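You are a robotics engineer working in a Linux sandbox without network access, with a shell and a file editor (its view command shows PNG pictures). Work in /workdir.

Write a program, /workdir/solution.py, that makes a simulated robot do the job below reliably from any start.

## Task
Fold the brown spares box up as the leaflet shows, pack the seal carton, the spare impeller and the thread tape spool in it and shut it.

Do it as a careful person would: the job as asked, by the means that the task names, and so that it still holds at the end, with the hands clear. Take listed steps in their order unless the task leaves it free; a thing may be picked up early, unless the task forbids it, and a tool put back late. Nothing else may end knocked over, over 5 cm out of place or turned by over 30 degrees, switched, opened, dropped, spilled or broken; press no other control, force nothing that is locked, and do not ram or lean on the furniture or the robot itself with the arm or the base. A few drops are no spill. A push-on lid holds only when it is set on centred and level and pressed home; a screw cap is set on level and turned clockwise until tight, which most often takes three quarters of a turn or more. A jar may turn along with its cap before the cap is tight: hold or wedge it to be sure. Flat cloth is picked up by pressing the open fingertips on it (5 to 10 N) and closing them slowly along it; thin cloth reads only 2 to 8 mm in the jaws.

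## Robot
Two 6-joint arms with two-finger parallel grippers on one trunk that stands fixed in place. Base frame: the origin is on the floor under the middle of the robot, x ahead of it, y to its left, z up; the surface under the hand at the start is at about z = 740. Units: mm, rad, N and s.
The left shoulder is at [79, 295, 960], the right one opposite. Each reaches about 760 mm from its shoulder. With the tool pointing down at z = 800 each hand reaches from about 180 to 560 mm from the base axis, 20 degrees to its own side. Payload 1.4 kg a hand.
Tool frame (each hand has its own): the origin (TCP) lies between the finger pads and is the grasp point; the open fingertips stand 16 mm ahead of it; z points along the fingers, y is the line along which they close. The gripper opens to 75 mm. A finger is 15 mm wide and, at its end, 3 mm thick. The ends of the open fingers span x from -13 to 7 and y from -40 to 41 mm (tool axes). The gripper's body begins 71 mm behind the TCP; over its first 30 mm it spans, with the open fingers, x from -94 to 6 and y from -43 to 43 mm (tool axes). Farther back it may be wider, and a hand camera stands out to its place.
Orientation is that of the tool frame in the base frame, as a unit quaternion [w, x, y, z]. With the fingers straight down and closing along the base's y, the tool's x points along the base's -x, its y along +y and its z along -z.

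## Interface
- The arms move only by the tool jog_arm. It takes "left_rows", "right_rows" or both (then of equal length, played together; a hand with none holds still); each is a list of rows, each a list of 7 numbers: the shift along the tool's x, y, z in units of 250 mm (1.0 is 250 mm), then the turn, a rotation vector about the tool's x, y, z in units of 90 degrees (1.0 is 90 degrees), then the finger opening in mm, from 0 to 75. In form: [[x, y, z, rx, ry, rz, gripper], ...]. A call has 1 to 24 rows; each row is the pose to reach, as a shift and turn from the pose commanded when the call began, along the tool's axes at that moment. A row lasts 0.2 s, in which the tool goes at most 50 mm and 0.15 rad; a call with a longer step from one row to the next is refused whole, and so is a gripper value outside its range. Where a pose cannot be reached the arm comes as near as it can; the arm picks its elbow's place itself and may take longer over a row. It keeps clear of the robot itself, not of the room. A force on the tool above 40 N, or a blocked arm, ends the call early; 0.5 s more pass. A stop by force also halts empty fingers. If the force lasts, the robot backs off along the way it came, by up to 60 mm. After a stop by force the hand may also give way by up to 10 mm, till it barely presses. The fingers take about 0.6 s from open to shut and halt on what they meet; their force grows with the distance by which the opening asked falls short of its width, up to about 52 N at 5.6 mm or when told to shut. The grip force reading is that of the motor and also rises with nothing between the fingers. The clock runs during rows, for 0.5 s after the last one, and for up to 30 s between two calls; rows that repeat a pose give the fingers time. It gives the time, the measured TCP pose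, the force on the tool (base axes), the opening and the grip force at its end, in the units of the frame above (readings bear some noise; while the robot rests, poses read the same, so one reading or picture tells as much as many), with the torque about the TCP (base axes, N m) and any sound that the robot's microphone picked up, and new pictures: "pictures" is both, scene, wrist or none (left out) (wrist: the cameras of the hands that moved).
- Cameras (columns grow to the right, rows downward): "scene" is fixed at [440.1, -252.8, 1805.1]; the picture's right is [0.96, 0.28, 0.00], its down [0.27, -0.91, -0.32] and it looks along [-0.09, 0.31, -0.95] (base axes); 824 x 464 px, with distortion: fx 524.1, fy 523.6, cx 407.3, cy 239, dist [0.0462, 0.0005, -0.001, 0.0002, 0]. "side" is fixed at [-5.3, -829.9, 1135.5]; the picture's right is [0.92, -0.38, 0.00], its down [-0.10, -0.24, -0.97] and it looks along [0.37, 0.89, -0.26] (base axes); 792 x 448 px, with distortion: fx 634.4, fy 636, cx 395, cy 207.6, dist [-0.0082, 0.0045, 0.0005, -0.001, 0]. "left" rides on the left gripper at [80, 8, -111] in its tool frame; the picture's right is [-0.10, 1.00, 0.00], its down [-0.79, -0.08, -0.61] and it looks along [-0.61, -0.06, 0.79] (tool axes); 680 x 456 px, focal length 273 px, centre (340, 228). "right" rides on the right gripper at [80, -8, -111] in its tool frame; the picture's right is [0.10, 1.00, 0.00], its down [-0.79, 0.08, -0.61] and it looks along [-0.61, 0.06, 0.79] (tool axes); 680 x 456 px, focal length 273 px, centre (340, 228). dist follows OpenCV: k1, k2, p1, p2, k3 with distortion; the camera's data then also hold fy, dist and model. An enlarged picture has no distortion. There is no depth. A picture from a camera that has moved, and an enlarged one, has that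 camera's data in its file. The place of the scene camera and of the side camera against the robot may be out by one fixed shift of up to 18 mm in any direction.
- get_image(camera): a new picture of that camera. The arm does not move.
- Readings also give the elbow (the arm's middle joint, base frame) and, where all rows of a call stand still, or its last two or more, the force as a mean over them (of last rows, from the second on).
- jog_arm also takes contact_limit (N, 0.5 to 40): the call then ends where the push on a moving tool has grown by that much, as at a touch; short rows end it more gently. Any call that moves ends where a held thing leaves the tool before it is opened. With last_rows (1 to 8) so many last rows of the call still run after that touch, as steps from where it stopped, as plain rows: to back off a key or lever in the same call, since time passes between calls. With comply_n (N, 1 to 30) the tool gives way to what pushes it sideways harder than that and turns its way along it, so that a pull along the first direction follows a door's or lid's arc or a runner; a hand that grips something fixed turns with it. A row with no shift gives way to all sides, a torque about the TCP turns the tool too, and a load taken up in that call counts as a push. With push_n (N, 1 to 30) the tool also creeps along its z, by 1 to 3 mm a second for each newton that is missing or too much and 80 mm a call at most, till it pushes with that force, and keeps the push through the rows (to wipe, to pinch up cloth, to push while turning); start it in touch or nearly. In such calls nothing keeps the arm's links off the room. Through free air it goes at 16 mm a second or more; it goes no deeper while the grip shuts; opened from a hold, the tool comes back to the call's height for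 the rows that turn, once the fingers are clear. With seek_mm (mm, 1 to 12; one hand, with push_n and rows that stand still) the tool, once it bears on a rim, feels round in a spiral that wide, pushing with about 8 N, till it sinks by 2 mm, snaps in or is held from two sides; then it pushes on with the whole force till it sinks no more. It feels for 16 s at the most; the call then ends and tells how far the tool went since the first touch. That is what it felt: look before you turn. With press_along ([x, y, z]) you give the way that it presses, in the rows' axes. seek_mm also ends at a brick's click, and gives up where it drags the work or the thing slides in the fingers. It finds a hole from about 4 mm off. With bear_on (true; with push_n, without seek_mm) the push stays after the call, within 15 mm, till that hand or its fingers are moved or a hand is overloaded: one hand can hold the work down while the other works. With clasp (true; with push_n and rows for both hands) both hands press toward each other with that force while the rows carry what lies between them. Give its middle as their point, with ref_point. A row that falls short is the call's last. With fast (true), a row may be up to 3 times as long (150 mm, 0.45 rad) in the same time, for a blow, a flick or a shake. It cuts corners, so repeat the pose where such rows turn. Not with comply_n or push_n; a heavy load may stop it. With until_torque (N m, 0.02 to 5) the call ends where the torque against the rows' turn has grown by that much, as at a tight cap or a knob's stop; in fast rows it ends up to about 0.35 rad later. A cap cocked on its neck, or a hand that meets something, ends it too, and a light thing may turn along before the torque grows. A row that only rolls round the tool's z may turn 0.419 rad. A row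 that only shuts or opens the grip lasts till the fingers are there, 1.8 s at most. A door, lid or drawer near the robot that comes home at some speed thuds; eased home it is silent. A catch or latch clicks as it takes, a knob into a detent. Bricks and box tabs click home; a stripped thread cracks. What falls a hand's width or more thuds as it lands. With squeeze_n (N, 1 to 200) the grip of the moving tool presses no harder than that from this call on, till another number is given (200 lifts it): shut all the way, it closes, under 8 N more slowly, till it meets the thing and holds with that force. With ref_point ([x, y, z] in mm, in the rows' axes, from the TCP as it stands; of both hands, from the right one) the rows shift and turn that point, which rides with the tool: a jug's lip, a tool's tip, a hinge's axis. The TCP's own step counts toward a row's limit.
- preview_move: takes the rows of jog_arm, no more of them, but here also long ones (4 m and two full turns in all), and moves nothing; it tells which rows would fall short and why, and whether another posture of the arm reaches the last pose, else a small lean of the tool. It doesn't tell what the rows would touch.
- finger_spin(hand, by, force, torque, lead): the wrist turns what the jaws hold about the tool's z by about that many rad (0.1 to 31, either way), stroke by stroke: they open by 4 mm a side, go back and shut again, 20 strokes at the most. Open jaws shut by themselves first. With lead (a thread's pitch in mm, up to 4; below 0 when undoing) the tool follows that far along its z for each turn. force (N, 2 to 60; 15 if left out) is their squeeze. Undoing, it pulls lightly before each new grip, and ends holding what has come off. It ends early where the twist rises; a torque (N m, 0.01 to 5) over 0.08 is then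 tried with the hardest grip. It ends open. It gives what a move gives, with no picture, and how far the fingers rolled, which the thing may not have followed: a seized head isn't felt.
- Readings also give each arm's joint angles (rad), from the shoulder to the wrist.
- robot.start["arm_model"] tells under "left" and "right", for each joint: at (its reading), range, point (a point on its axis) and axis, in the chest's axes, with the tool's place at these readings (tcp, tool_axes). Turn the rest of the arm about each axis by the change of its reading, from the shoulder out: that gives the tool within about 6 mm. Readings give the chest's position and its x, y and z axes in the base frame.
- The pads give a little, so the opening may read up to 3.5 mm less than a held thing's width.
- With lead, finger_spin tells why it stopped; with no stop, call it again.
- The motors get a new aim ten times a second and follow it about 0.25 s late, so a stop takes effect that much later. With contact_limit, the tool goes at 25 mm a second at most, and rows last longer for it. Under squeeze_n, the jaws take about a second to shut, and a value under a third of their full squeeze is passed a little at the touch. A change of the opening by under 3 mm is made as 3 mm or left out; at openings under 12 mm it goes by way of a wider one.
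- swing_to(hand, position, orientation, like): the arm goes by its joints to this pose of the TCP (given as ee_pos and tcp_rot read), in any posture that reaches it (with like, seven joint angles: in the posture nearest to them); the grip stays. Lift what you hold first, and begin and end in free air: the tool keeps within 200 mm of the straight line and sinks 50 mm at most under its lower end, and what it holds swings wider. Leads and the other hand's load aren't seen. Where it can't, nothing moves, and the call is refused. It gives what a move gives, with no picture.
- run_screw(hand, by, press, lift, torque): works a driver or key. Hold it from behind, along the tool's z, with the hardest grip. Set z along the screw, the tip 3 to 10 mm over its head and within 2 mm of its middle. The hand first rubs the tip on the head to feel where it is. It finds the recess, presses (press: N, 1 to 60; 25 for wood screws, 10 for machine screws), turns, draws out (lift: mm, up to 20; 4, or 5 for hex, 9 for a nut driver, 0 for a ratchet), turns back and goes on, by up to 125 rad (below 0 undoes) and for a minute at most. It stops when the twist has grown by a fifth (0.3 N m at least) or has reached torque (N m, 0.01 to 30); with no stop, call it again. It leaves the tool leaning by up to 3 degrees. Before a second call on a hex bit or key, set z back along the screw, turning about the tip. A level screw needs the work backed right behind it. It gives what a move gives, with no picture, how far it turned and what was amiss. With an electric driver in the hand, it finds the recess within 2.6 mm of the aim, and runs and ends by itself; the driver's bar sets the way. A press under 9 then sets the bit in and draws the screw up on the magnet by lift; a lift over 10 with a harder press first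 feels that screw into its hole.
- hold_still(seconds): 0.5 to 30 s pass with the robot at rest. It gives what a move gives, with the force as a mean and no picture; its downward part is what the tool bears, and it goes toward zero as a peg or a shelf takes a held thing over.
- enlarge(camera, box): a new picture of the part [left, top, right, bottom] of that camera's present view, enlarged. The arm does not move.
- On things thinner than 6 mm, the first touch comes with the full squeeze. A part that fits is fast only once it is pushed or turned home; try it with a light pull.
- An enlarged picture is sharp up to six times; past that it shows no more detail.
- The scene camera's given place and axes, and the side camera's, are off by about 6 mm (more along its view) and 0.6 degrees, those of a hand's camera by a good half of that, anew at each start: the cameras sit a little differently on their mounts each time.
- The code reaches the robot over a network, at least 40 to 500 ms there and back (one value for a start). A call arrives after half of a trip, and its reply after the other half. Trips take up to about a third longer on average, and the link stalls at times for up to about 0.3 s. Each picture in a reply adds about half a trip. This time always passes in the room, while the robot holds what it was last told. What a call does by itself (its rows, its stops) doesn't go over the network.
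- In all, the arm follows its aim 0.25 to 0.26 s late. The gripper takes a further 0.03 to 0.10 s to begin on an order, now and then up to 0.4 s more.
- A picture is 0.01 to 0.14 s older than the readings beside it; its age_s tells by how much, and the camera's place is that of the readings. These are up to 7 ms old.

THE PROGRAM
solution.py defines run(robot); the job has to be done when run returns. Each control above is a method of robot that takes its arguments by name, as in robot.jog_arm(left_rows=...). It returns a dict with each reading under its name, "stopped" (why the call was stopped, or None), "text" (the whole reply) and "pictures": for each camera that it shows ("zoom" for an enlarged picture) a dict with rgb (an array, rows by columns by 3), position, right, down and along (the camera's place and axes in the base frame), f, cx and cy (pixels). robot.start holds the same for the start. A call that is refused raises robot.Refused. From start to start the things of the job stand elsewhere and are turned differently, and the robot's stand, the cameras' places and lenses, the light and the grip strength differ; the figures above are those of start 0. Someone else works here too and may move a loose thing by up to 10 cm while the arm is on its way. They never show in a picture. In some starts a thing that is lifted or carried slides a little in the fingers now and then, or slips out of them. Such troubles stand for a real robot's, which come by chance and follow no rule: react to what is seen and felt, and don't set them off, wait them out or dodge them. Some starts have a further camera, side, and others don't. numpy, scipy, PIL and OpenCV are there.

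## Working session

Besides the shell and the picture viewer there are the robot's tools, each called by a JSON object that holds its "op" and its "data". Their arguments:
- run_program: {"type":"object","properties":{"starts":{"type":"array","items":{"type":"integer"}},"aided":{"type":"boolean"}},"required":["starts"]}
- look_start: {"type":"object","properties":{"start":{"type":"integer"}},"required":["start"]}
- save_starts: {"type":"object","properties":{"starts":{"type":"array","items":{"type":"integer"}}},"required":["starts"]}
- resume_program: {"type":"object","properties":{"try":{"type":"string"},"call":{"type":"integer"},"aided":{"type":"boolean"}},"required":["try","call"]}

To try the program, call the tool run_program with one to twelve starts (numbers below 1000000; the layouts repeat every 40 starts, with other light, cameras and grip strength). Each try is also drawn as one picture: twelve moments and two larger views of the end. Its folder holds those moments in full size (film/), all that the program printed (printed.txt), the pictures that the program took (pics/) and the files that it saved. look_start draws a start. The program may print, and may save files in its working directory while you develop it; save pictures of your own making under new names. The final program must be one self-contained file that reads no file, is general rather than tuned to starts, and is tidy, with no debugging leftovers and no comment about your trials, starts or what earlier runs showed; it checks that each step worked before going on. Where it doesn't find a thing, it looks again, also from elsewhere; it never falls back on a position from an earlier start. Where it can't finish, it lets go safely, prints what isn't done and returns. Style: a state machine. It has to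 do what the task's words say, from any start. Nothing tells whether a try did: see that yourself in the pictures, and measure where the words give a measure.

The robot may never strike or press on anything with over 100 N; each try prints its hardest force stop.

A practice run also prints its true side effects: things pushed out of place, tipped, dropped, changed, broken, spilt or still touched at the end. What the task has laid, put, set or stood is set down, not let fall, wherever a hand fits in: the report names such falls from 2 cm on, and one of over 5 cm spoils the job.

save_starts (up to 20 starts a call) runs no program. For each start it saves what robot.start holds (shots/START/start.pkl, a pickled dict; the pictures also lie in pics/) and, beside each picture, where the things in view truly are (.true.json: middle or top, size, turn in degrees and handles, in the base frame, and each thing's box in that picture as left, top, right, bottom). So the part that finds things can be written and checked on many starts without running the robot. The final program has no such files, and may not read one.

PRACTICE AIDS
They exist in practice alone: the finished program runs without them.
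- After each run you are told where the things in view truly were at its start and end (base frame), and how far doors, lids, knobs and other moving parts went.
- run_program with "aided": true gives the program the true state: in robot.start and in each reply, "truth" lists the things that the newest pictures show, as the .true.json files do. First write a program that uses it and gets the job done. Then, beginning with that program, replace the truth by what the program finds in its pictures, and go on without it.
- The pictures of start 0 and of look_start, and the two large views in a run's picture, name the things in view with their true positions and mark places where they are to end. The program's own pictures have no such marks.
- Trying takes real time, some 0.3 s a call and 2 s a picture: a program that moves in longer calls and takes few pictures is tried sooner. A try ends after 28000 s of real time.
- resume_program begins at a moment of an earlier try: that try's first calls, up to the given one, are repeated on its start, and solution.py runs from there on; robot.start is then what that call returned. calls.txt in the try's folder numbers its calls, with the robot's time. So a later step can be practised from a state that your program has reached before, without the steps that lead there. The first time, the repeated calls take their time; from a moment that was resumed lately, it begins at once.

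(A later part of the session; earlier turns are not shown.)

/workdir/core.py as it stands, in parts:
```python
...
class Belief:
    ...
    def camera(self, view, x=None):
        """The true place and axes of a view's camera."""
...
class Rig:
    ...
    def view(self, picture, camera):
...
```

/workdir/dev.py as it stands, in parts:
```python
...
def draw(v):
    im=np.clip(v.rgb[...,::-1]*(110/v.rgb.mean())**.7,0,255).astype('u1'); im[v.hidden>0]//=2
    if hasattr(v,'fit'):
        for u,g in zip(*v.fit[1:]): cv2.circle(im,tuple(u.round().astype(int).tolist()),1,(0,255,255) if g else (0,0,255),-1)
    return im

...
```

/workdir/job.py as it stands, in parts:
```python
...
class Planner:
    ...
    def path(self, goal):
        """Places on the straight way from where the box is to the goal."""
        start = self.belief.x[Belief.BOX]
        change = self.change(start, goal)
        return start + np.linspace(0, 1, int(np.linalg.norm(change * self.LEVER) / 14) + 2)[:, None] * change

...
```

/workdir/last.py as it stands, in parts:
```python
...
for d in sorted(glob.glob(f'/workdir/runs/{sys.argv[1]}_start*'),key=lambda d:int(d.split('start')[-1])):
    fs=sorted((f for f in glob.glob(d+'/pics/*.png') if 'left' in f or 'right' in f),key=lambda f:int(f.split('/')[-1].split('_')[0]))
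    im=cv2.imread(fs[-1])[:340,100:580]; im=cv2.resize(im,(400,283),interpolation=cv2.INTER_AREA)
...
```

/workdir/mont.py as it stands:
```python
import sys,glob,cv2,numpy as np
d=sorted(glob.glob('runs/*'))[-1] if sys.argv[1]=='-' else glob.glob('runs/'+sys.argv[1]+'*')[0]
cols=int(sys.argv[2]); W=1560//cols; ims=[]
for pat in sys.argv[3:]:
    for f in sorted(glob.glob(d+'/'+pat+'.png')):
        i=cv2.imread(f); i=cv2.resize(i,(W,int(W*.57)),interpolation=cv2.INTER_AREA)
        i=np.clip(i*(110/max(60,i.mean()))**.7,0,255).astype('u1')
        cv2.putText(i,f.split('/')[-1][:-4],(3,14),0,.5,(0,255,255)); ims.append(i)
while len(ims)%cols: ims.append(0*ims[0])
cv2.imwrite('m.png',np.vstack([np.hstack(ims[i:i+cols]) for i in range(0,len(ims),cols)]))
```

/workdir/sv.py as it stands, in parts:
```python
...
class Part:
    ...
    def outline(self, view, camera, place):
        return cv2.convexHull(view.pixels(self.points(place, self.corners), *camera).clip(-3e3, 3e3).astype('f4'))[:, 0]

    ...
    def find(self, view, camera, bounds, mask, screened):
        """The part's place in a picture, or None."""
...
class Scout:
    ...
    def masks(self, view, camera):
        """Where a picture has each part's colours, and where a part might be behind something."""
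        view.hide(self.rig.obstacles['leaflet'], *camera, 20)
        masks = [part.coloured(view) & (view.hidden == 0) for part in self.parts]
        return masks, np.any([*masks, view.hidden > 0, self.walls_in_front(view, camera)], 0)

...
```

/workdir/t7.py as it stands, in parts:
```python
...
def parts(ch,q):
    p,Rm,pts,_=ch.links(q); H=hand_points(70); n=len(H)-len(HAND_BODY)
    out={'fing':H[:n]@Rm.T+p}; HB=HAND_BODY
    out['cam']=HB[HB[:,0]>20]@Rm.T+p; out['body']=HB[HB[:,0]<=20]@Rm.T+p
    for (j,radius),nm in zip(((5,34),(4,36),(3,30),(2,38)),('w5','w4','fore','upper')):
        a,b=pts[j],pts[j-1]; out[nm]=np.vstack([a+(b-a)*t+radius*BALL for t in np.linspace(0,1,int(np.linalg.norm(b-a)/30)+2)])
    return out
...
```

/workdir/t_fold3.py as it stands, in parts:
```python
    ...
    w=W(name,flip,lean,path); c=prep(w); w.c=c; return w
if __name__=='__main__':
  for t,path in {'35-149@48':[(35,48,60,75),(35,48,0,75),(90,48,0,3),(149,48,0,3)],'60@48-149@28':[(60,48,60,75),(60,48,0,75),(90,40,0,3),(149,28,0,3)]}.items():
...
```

```bash
cd /workdir && ls runs/110_start223/pics | tail -50 | tr '\n' ' '; grep -n "^61[4-8] \|^75[2-6] \|^77[3-6] \|^79[2-5] \|^81[2-5] " runs/110_start223/calls.txt | tr '\n' ' '; sed -n 118,128p runs/110_start231/log.txt | cut -c1-200;  sed -n 140,160p runs/110_start230/log.txt | cut -c1-230; grep -c get_image runs/110_start223/calls.txt; cat dev.py | sed -n 1,200p
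```

```text
943_scene.json 943_scene.png 944_side.json 944_side.png 947_scene.json 947_scene.png 948_side.json 948_side.png 950_scene.json 950_scene.png 951_side.json 951_side.png 953_scene.json 953_scene.png 954_side.json 954_side.png 956_scene.json 956_scene.png 957_side.json 957_side.png 962_scene.json 962_scene.png 963_side.json 963_side.png 965_scene.json 965_scene.png 966_side.json 966_side.png 968_scene.json 968_scene.png 969_side.json 969_side.png 971_scene.json 971_scene.png 972_side.json 972_side.png 974_scene.json 974_scene.png 975_side.json 975_side.png 978_scene.json 978_scene.png 979_side.json 979_side.png 981_left.json 981_left.png 982_scene.json 982_scene.png 983_side.json 983_side.png 614:614 1386.0 s jog_arm 615:615 1388.5 s jog_arm 616:616 1393.4 s jog_arm 617:617 1393.6 s get_image 618:618 1395.6 s jog_arm 752:752 1652.3 s jog_arm 753:753 1657.8 s jog_arm 754:754 1659.5 s jog_arm 755:755 1659.6 s get_image 756:756 1661.6 s jog_arm 773:773 1706.0 s jog_arm 774:774 1709.4 s jog_arm 775:775 1709.6 s get_image 776:776 1711.6 s jog_arm 792:792 1752.0 s get_image 793:793 1758.5 s jog_arm 794:794 1758.7 s get_image 795:795 1760.7 s jog_arm 812:812 1805.1 s jog_arm 813:813 1805.9 s jog_arm 814:814 1806.3 s get_image 815:815 1808.3 s jog_arm  seen {'flap': '73+-1.0'} {'lid': -0.2, 'flap': 72.7} [489, 135] 133.0
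== WINGS call 599 t=1332 box (482,142,134)
== PACK call 599 t=1332 box (482,142,134)
slide left ('R', 1, 0) [480.  60.] 483.87
 seen {} {} [486, 56] 123.0
plan right ('spare impeller', 90, 15, array([-5, 29]), array([-5., 29.]), np.float64(8.0), np.float64(8.0)) None
While packing the parts: the spare impeller is not where it was.
== RECOVER call 614 t=1368 box (480,62,124)
== PACK call 625 t=1402 box (477,62,124)
slide left ('R', 1, 0) [460.  40.] 464.06
 seen {} {} [469, 37] 103.0
  lower 28 [-0.4  0.3  0.7]
  lower 5 [-0.2  1.3 15.4]
  settle [-4.2 -2.3 16.4] -> [-2.6 -2.1 15.2] 6 calls; trim [ -3.8  25.   23.  -25.   25.    0. ]
 put seal carton [-53.  -11.5   0. ] true [530.0, 151.0, 755.0] yaw -160.0 tilt 0 inbox [-57.2 -11.4  15. ] {} [505, 199] 110.0 [-57.4  -8.5  23.8] F[ 1.7  3.3 14.4] g54.1/17.5
 packed seal carton [-54.7 -10.    0. ] true [531.0, 152.0, 755.0] yaw -158.0 tilt 0 inbox [-56.6 -12.7  15. ] {} [508, 199] 110.0
== PACK call 668 t=1445 box (500,201,110)
plan left ('thread tape spool', 0, 0, array([50, -2]), array([ 44. , -12.6]), np.float64(8.0), np.float64(3.2)) None
== PACK call 669 t=1445 box (500,201,110)
 pulled thread tape spool 12 true [693.0, -89.0, 749.0] yaw 165.0 tilt 0 inbox [-338.7  -81.8    9. ] {} [508, 199] 110.0 [-338.2  -29.7   63.3] F[-0.3 -2.2 -1. ] g74.9/0.0
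== PACK call 685 t=1479 box (500,201,110)
aside right thread tape spool [ 418. -312.]
  settle [1.3 2.  3.1] -> [0.5 1.1 3.5] 6 calls; trim [-0.1 -3.  -1.1 -0.1 -0.5  0. ]
  straddle [2.6 2.9 6. ] True [ 15.4   3.1 -14.8]
  straddle [-24.   -2.2  -6.1] True [-26.   -2.9  25.1]
 picked thread tape spool [681.5 -88.4] 195 44 true [704.0, -86.0, 749.0] yaw 165.0 tilt 0 inbox [-339.8  -93.     9. ] {} [508, 199] 110.0 [-329.1  -58.1   -1.6] F[0.7 0.2 1.3] g0.0/26.5
While packing the parts: the thread tape spool is not between the fingers.
== RECOVER call 708 t=1516 box (500,201,110)
== PACK call 719 t=1544 box (503,201,111)
== PACK call 722 t=1552 box (503,201,111)
  settle [-0.6 -0.   1.7] -> [-0.6 -0.   1.7] 0 calls; trim [0. 0. 0. 0. 0. 0.]
 pulled thread tape spool 4 true [630.0, -111.0, 749.0] yaw 162.0 tilt 0 inbox [-337.3   -6.     9. ] {} [508, 199] 110.0 [-338.6   25.9   58.2] F[-0.6 -2.  -0.2] g74.9/0.1
353
from core import *
import pickle,glob
np.set_printoptions(precision=1,suppress=True,linewidth=200)
SH={'left side':'L','right side':'R','front wall':'F','wall top':'T','inner wall':'I','back wall':'B','lid':'lid','lid flap':'flap','left front ear':'LF','right front ear':'RF','left back ear':'LB','right back ear':'RB','left lid wing':'LW','right lid wing':'RW'}
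def things(r):
    t=r['truth']; t=t['things'] if isinstance(t,dict) else t
    return {x['name']:x for x in t}
class Dev:
    """truth helpers"""
    def __init__(s,rig,aided=True): s.rig=rig; s.ang={}; s.said={}; s.n=0; s.th={}; s.cams={}; s.aided=aided
    def upd(s):
        for cam in('scene','side'):
            try: r=s.rig.robot.get_image(camera=cam)
            except Exception: continue
            s.cams[cam]=r['pictures'][cam]; d=things(r); s.th.update(d)
            for n,x in d.items():
                if 'now' in x and n[17:] in SH: s.ang[SH[n[17:]]]=round(x['now'],1)
    def loc(s,p): Rb,tb=s.rig.belief.box(); return Rb.T@(p-tb)
    def say(s,t,h=None,pic=None):
        s.upd(); Rb,tb=s.rig.belief.box()
        for n in('seal carton','spare impeller','thread tape spool'):
            if n in s.th and n in t: x=s.th[n]; t+=f" true {x['centre']} yaw {x['yaw']} tilt {x['tilt']} inbox {s.loc(np.array(x['centre']))}"
        ch={k:v for k,v in s.ang.items() if abs(v-s.said.get(k,0))>.9}; s.said.update(ch); b=s.th['brown spares box']; Rb=s.rig.belief.box()[0]
        a=s.rig.arms.get(h); snd=[l for l in s.rig.reply['text'].split('\n') if 'sound' in l or 'heard' in l]
        print(t,ch,[int(x) for x in b['centre'][:2]],b['yaw'],*(['tilt',b['tilt'],b['centre'][2]] if b['tilt'] else []),*([f"{s.loc(s.rig.tip(h)[0])} F{Rb.T@a.felt} g{a.gap}/{a.squeeze}"] if h else []),*([f'hold {s.rig.arms[other(h)].felt[2]}'] if h and s.rig.arms[other(h)].force.any() else []))
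        if pic: s.pic(*pic)
    def pic(s,at=(0,0,30),half=130,cam='side'):
        Rb,tb=s.rig.belief.box(); P=s.cams[cam]; d=Rb@np.array(at,float)+tb-P['position']; z=d@P['along']; u=P['cx']+P['f']*(d@P['right'])/z; v=P['cy']+P['f']*(d@P['down'])/z
        w=half*P['f']/z; H,W=P['rgb'].shape[:2]; hh=w*H/W; u=np.clip(u,w,W-w); v=np.clip(v,hh,H-hh)
        r=s.rig.robot.enlarge(camera=cam,box=[int(u-w),int(v-hh),int(u+w),int(v+hh)]); cv2.imwrite(f'e{s.n:02d}_{cam}.png',r['pictures']['zoom']['rgb'][...,::-1]); s.n+=1
    def fit(s,v=None):
        v=v or s.rig.last_view; im=np.clip(v.rgb[...,::-1]*(110/v.rgb.mean())**.7,0,255).astype('u1'); im[v.hidden>0]//=2
        if hasattr(v,'fit'):
            for u,g in zip(*v.fit[1:]): cv2.circle(im,tuple(u.round().astype(int).tolist()),1,(0,255,255) if g else (0,0,255),-1)
        cv2.imwrite(f'e{s.n:02d}_fit.png',im); s.n+=1
    def seed(s):
        b=s.th['brown spares box']; B=s.rig.belief; B.renew(B.BOX,[*b['centre'][:2],rad(b['yaw'])],[2,2,.01]); B.expect(.5,**s.ang)
        for n in('seal carton','spare impeller','thread tape spool'):
            if n in s.th: s.rig.obstacles[n]=shell([-28,-28,-12],[28,28,12])+s.th[n]['centre']
    def leaflet(s,c,yaw): P=shell([-210,-96,-133],[210,96,133],8); P=np.array([(x,-96+192*t,-133+266*t) for x in range(-210,211,14) for t in np.linspace(0,1,24)]); s.rig.obstacles['leaflet']=P@turn(Z,rad(yaw)).T+c
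    def save(s,name):
        r=s.rig; print('SAVE',name,'call',r.robot.n); rob=r.robot; r.robot=None; lv=r.__dict__.pop('last_view',None); rp=r.reply; r.reply={k:v for k,v in rp.items() if k!='pictures'}
        pickle.dump((r,rob.n,s.ang,s.th,s.said),open(f'/workdir/state/{name}.pkl','wb')); r.robot=rob; r.last_view=lv
class Count:
    def __init__(s,robot,n=0): s.robot=robot; s.n=n; s.start=robot.start; s.Refused=robot.Refused
    def __getattr__(s,k):
        f=getattr(s.robot,k)
        def g(**kw):
            s.n+=1; r=f(**kw)
            odd=[l for l in r.get('text','').split('\n') if l and not l.startswith(('left_','right_','chest','time','left joints','right joints','stops so far'))] if k not in('get_image','enlarge') and type(s.robot).__name__!='Fake' else []
            if odd: print('  #',s.n,' | '.join(odd)[:260])
            return r
        return g
_see=Belief.see_box; _n=[0]
def see_box(self,view,*a,**k):
    before=pickle.dumps(self); f=_see(self,view,*a,**k)
    if DUMP[0] and getattr(view,'dumped',0)==0:
        view.dumped=1; v=object.__new__(View); v.__dict__={k:x for k,x in view.__dict__.items() if k not in('brown','red','light','blue','card','fit')}
        if f<.9: pickle.dump((before,v,f),open(f'look{_n[0]:03d}{"" if f else "X"}.pkl','wb')); print(f'  (look{_n[0]:03d} {view.camera} {f:.2f})')
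        _n[0]+=1
    return f
DUMP=[False]; Belief.see_box=see_box
def load_look(fn):
    b,v,f=pickle.load(open(fn,'rb')); w=View(dict(rgb=v.rgb,right=v.axes[0],down=v.axes[1],along=v.axes[2],position=v.place,f=1,cx=0,cy=0),v.camera); w.__dict__.update(v.__dict__); b=pickle.loads(b); w.hide_shelf(*b.camera(w)); return b,w,f
def draw(v):
    im=np.clip(v.rgb[...,::-1]*(110/v.rgb.mean())**.7,0,255).astype('u1'); im[v.hidden>0]//=2
    if hasattr(v,'fit'):
        for u,g in zip(*v.fit[1:]): cv2.circle(im,tuple(u.round().astype(int).tolist()),1,(0,255,255) if g else (0,0,255),-1)
    return im

def remask(v,gap=None):
    pass

_settle=Rig.settle
def settle(self,hand,*a,**k):
    arm=self.arms[hand]; n=self.robot.n; e=lambda: self.tip(hand)[0]-arm.chain.tip(self.aim(hand))[0]
    e0=e(); _settle(self,hand,*a,**k)
    if DUMP[0] and np.linalg.norm(e())>1.6: print('  settle',e0,'->',e(),self.robot.n-n,'calls; trim',arm.trim*1e3)
Rig.settle=settle
```

```bash
cd /workdir && ls runs/110_start223/pics | grep "right.png" | tr '\n' ' ' | tail -c 500; ls runs/110_start231/pics | grep "^6[01].*right.png"; python mont.py 110_start223 3 'pics/617_right' 'pics/755_right' 'pics/775_right' 'pics/794_right' 'pics/814_right' '../110_start231/pics/614_right'
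```

```text
right.png 261_right.png 325_right.png 335_right.png 359_right.png 369_right.png 402_right.png 430_right.png 436_right.png 527_right.png 539_right.png 557_right.png 605_right.png 622_right.png 652_right.png 662_right.png 667_right.png 676_right.png 688_right.png 705_right.png 709_right.png 716_right.png 738_right.png 758_right.png 763_right.png 771_right.png 783_right.png 790_right.png 803_right.png 810_right.png 823_right.png 829_right.png 842_right.png 849_right.png 862_right.png 933_right.png 603_right.pngTraceback (most recent call last):
  File "/workdir/mont.py", line 10, in <module>
    cv2.imwrite('m.png',np.vstack([np.hstack(ims[i:i+cols]) for i in range(0,len(ims),cols)]))
                        ~~~~~~~~~^^^^^^^^^^^^^^^^^^^^^^^^^^^^^^^^^^^^^^^^^^^^^^^^^^^^^^^^^^^^
    return _nx.concatenate(arrs, 0, dtype=dtype, casting=casting)
           ~~~~~~~~~~~~~~~^^^^^^^^^^^^^^^^^^^^^^^^^^^^^^^^^^^^^^^
ValueError: need at least one array to concatenate
```

View /workdir/m.png

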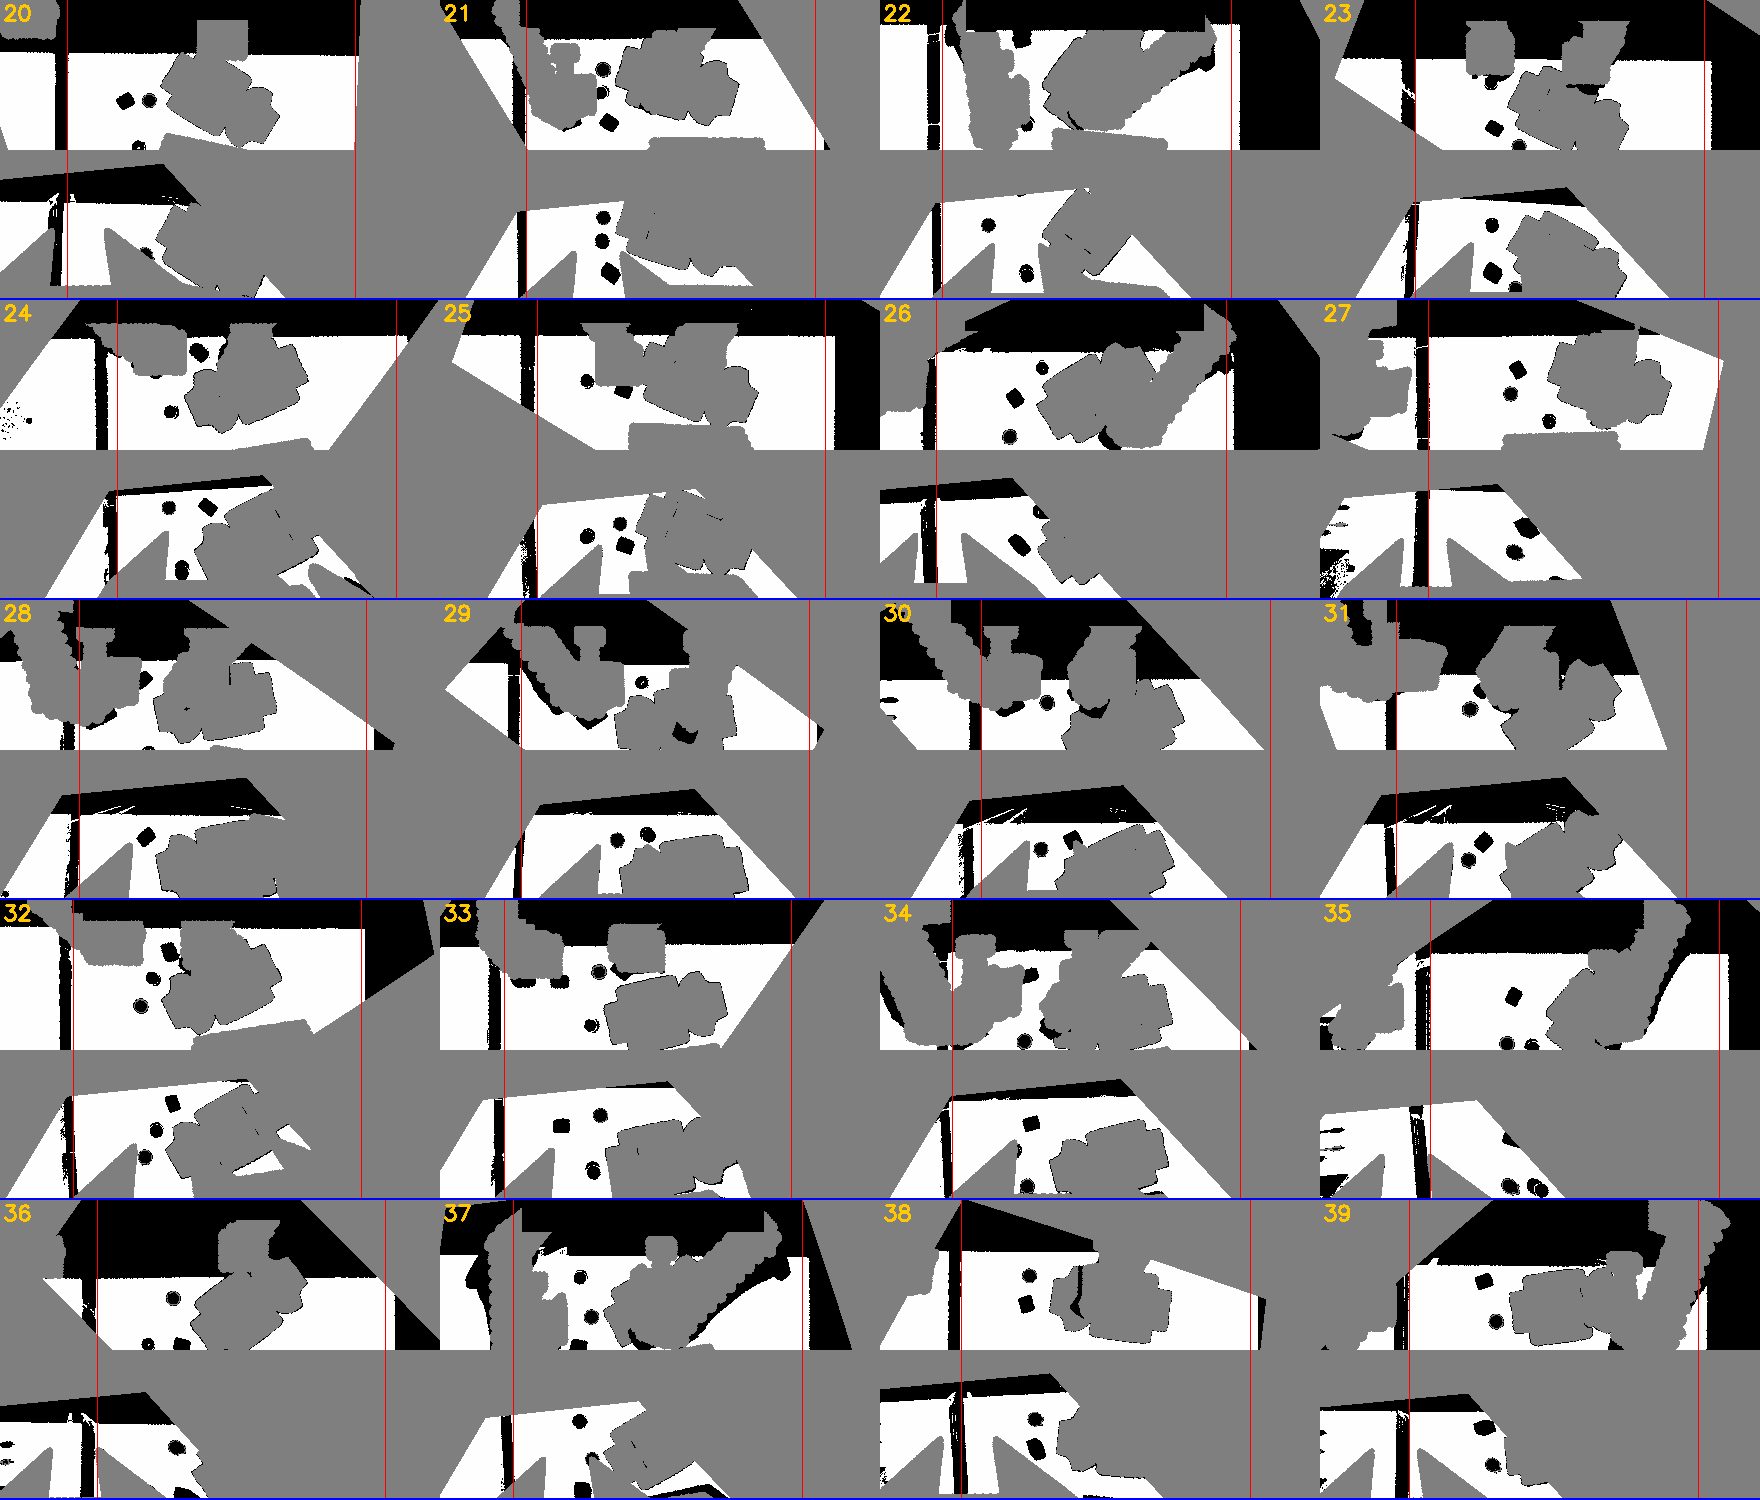

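```bash
cd /workdir && cat runs/110_start223/pics/803_right.json | head -c 700; echo; cat > pc.py <<'E'
"""python pc.py run_start cam call... : the pictures taken at get_image calls -> m.png"""
import sys,glob,cv2,numpy as np,os
def pic(run,call):
    d=glob.glob(f'/workdir/runs/{run[:3]}_start{run[4:]}')[0]
    gi=[int(l.split()[0]) for l in open(d+'/calls.txt') if 'get_image' in l]
    fs=sorted(glob.glob(d+'/pics/*.png'),key=lambda f:int(os.path.basename(f).split('_')[0]))
    fs=[f for f in fs if not os.path.basename(f).startswith('000_')]
    return fs[gi.index(call)],len(fs),len(gi)
if __name__=='__main__':
    ims=[]
    for a in sys.argv[1:]:
        run,c=a.rsplit('_',1); f,n,m=pic(run,int(c)); print(a,f,n,m)
        i=cv2.resize(cv2.imread(f),(600,400)); cv2.putText(i,a,(3,14),0,.5,(0,255,255)); ims.append(i)
    while len(ims)%3: ims.append(0*ims[0])
    cv2.imwrite('m.png',np.vstack([np.hstack(ims[i:i+3]) for i in range(0,len(ims),3)]))
E
python pc.py 110_223_617 110_223_755 110_223_775 110_223_794 110_223_814 110_231_614
```

```text
{"position": [282.7, -80.2, 1024.2], "right": [-0.7164, 0.6976, -0.0017], "down": [0.5365, 0.5525, 0.6379], "along": [0.446, 0.4562, -0.7701], "f": 273.4, "cx": 340.0, "cy": 228.0, "age_s": 0.045}
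110_223_617 /workdir/runs/110_start223/pics/652_right.png 353 353
110_223_755 /workdir/runs/110_start223/pics/790_right.png 353 353
110_223_775 /workdir/runs/110_start223/pics/810_right.png 353 353
110_223_794 /workdir/runs/110_start223/pics/829_right.png 353 353
110_223_814 /workdir/runs/110_start223/pics/849_right.png 353 353
110_231_614 /workdir/runs/110_start231/pics/646_right.png 335 335
```

View /workdir/m.png

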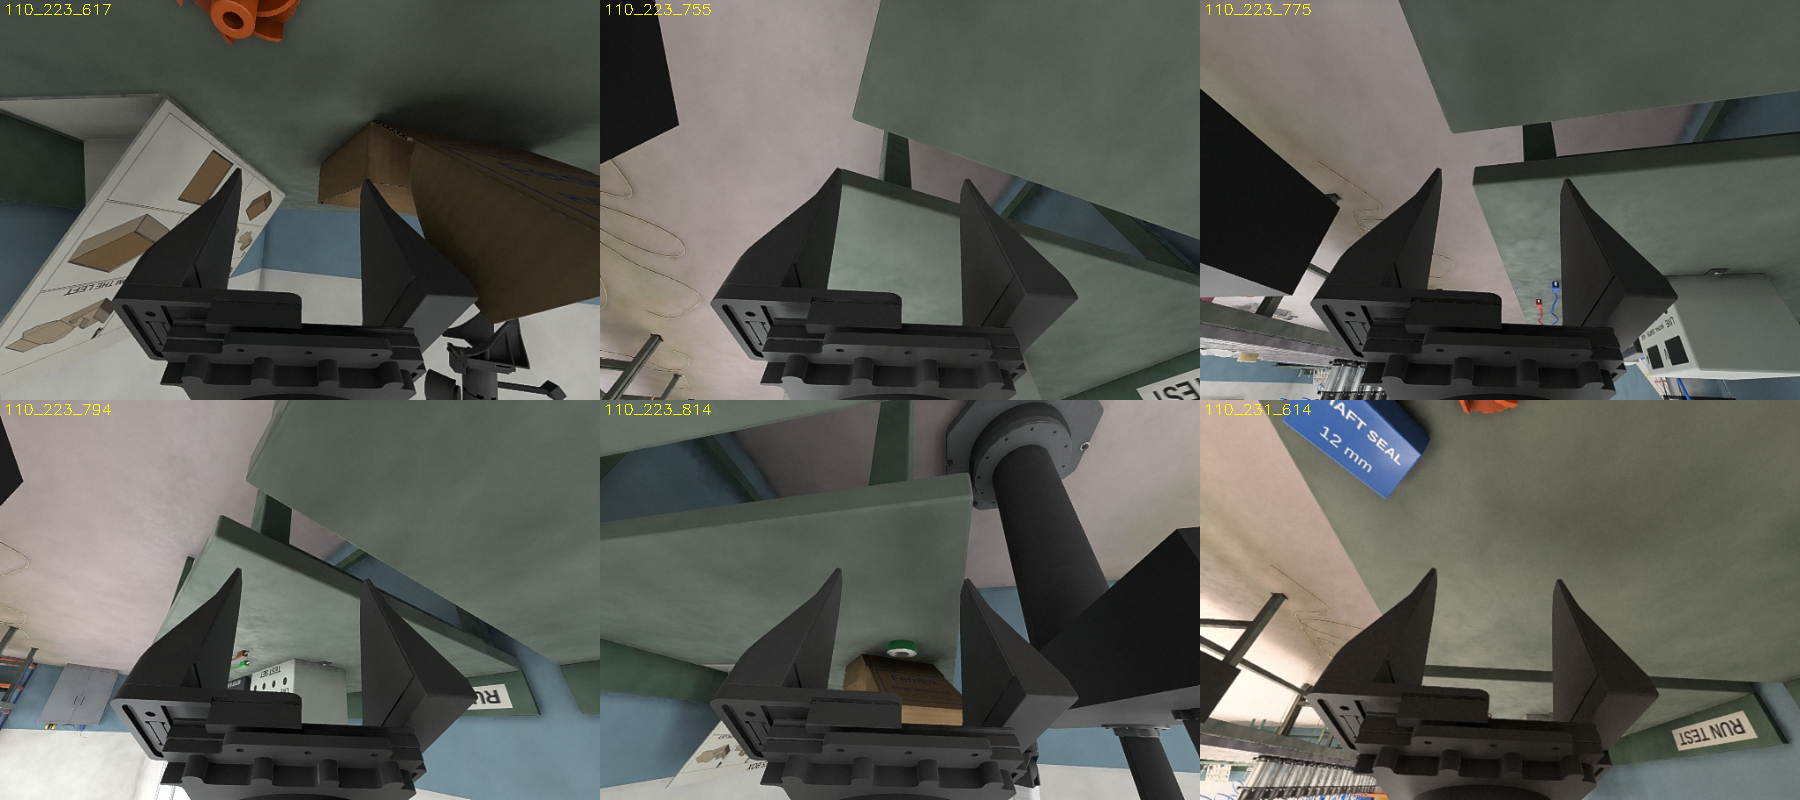

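```bash
cd /workdir && grep -n "^74[6-9] \|^75[0-2] " runs/110_start223/calls.txt | tr '\n' ' '; cat > t_s.py <<'E'
from dry import *
from pc import pic
def load_view(J,run,call):
    f=pic(run,call)[0]; P=json.load(open(f[:-4]+'.json')); P['rgb']=cv2.imread(f)[...,::-1].copy(); return J.rig.view(P,f.split('_')[-1][:-4])
if __name__=='__main__':
    J,n,_=pickle.load(open('/workdir/runs/110_start223/s750.pkl','rb')); s=J.scout
    print([(p.name,p.place,p.spot) for p in s.parts],s.bench)
    v=load_view(J,'110_223',751); cam=J.belief.camera(v); masks,scr=s.masks(v,cam)
    im=draw(v); im[masks[2]]=(0,0,255)
    pl=s.parts[2].find(v,cam,s.bench,masks[2],scr); print(pl)
    cv2.polylines(im,[s.parts[2].outline(v,cam,pl).astype('i4')],True,(0,255,255))
    cv2.imwrite('m.png',cv2.resize(np.vstack([v.rgb[...,::-1],im]),None,fx=1.3,fy=1.3))
E
python t_s.py
```

```text
746:746 1643.1 s jog_arm 747:747 1644.5 s jog_arm 748:748 1644.7 s get_image 749:749 1645.0 s get_image 750:750 1645.2 s get_image 751:751 1645.8 s get_image 752:752 1652.3 s jog_arm [('spare impeller', array([386.1,  15.9,  -3.8]), array([-5.6, 27.3,  0. ])), ('seal carton', array([447.1,  20.6,  -3.8]), array([-53. , -11.5,   0. ])), ('thread tape spool', array([ 286. , -427.7,    0. ]), None)] [[ 244. -412.]
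 [ 864.  750.]]
NoneTraceback (most recent call last):
  File "/workdir/t_s.py", line 11, in <module>
    cv2.polylines(im,[s.parts[2].outline(v,cam,pl).astype('i4')],True,(0,255,255))
                      ~~~~~~~~~~~~~~~~~~^^^^^^^^^^
  File "/workdir/sv.py", line 77, in outline
    return cv2.convexHull(view.pixels(self.points(place, self.corners), *camera).clip(-3e3, 3e3).astype('f4'))[:, 0]
                                      ~~~~~~~~~~~^^^^^^^^^^^^^^^^^^^^^
  File "/workdir/sv.py", line 74, in points
    return (self.body if shape is None else shape) @ turn(Z, place[2]).T + [*place[:2], floor]
                                                             ~~~~~^^^
TypeError: 'NoneType' object is not subscriptable
```

View /workdir/m.png

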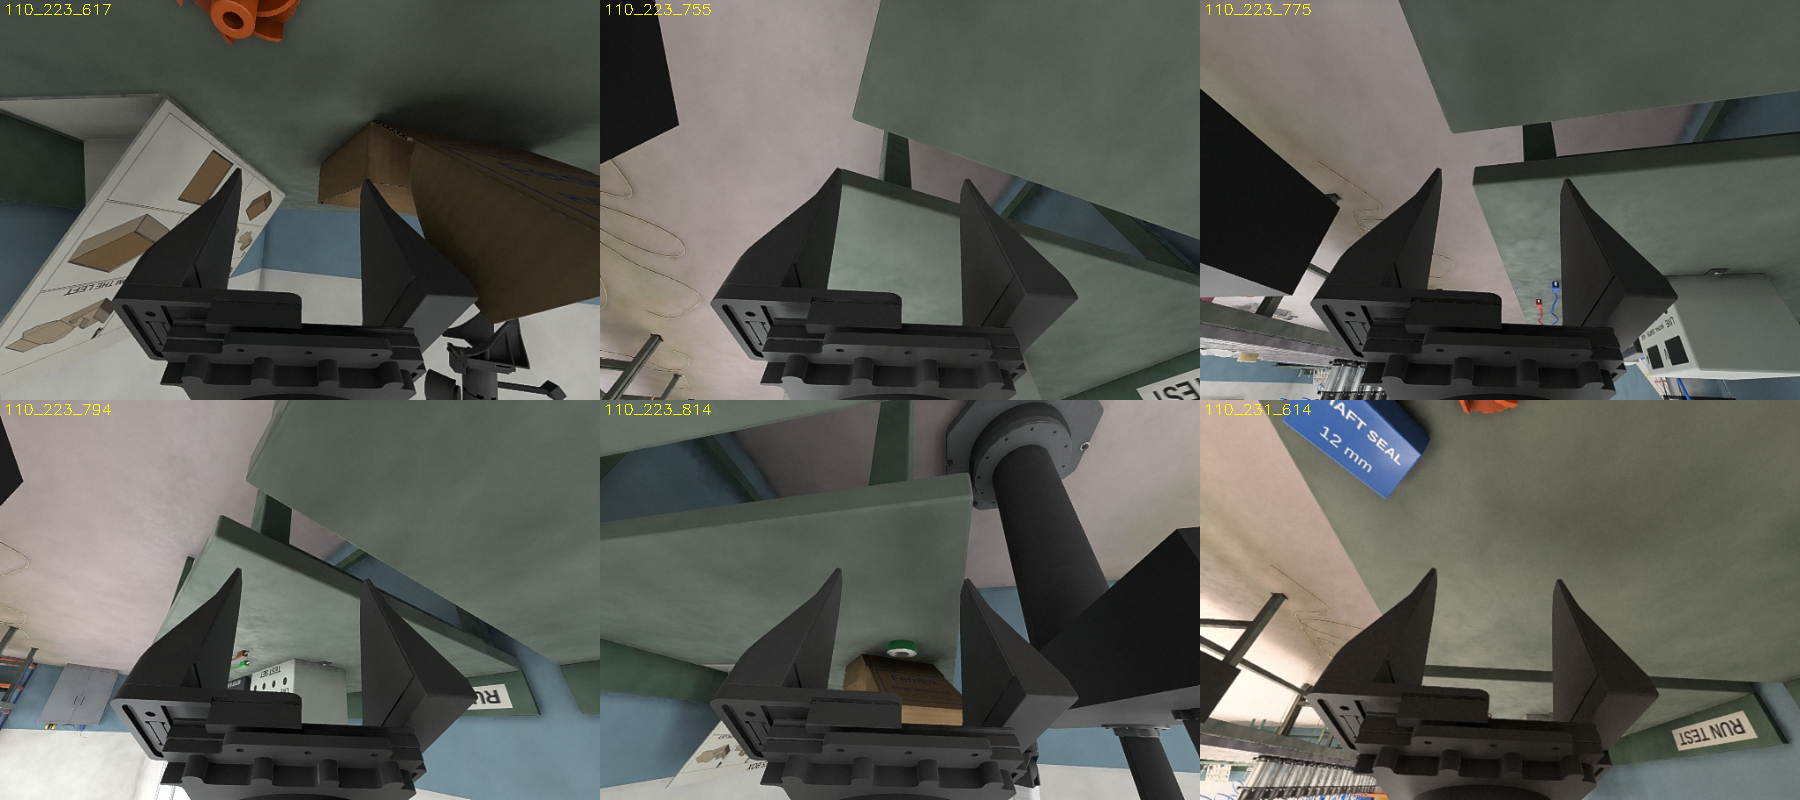

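```bash
cd /workdir && sed -i 's/^    cv2.polylines(im,\[s.parts\[2\].outline(v,cam,pl)/    pl=s.parts[2].place; cv2.polylines(im,[s.parts[2].outline(v,cam,pl)/' t_s.py && python t_s.py && for f in $(ls runs/110_start223/s*.pkl | sort -V); do python - <<E
import sys; sys.path.insert(0,'/workdir')
from jd import *
J,n,_=pickle.load(open('$f','rb')); p=J.scout.parts[2].place; print(n,p if p is None else p[:2].round(),end='; ')
E
done
```

```text
[('spare impeller', array([386.1,  15.9,  -3.8]), array([-5.6, 27.3,  0. ])), ('seal carton', array([447.1,  20.6,  -3.8]), array([-53. , -11.5,   0. ])), ('thread tape spool', array([ 286. , -427.7,    0. ]), None)] [[ 244. -412.]
 [ 864.  750.]]
None
0 None; 15 [ 336. -112.]; 64 [ 337. -112.]; 116 [ 335. -115.]; 155 [ 337. -115.]; 182 [ 336. -117.]; 213 [ 337. -116.]; 248 [ 336. -117.]; 274 [ 336. -117.]; 305 [ 336. -117.]; 338 [ 336. -118.]; 379 [ 336. -118.]; 395 [ 336. -118.]; 474 [ 337. -117.]; 506 [ 337. -115.]; 547 [ 337. -115.]; 589 [ 337. -115.]; 613 [ 337. -114.]; 617 [ 337. -114.]; 627 [ 337. -114.]; 653 [ 335. -115.]; 705 [ 341. -109.]; 750 [ 286. -428.]; 755 None; 768 None; 775 None; 788 None; 794 None; 807 None; 814 [ 341. -106.]; 827 [ 341. -106.]; 881 [422. 144.]; 884 [422. 144.]; 948 [462. 293.]; 
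```

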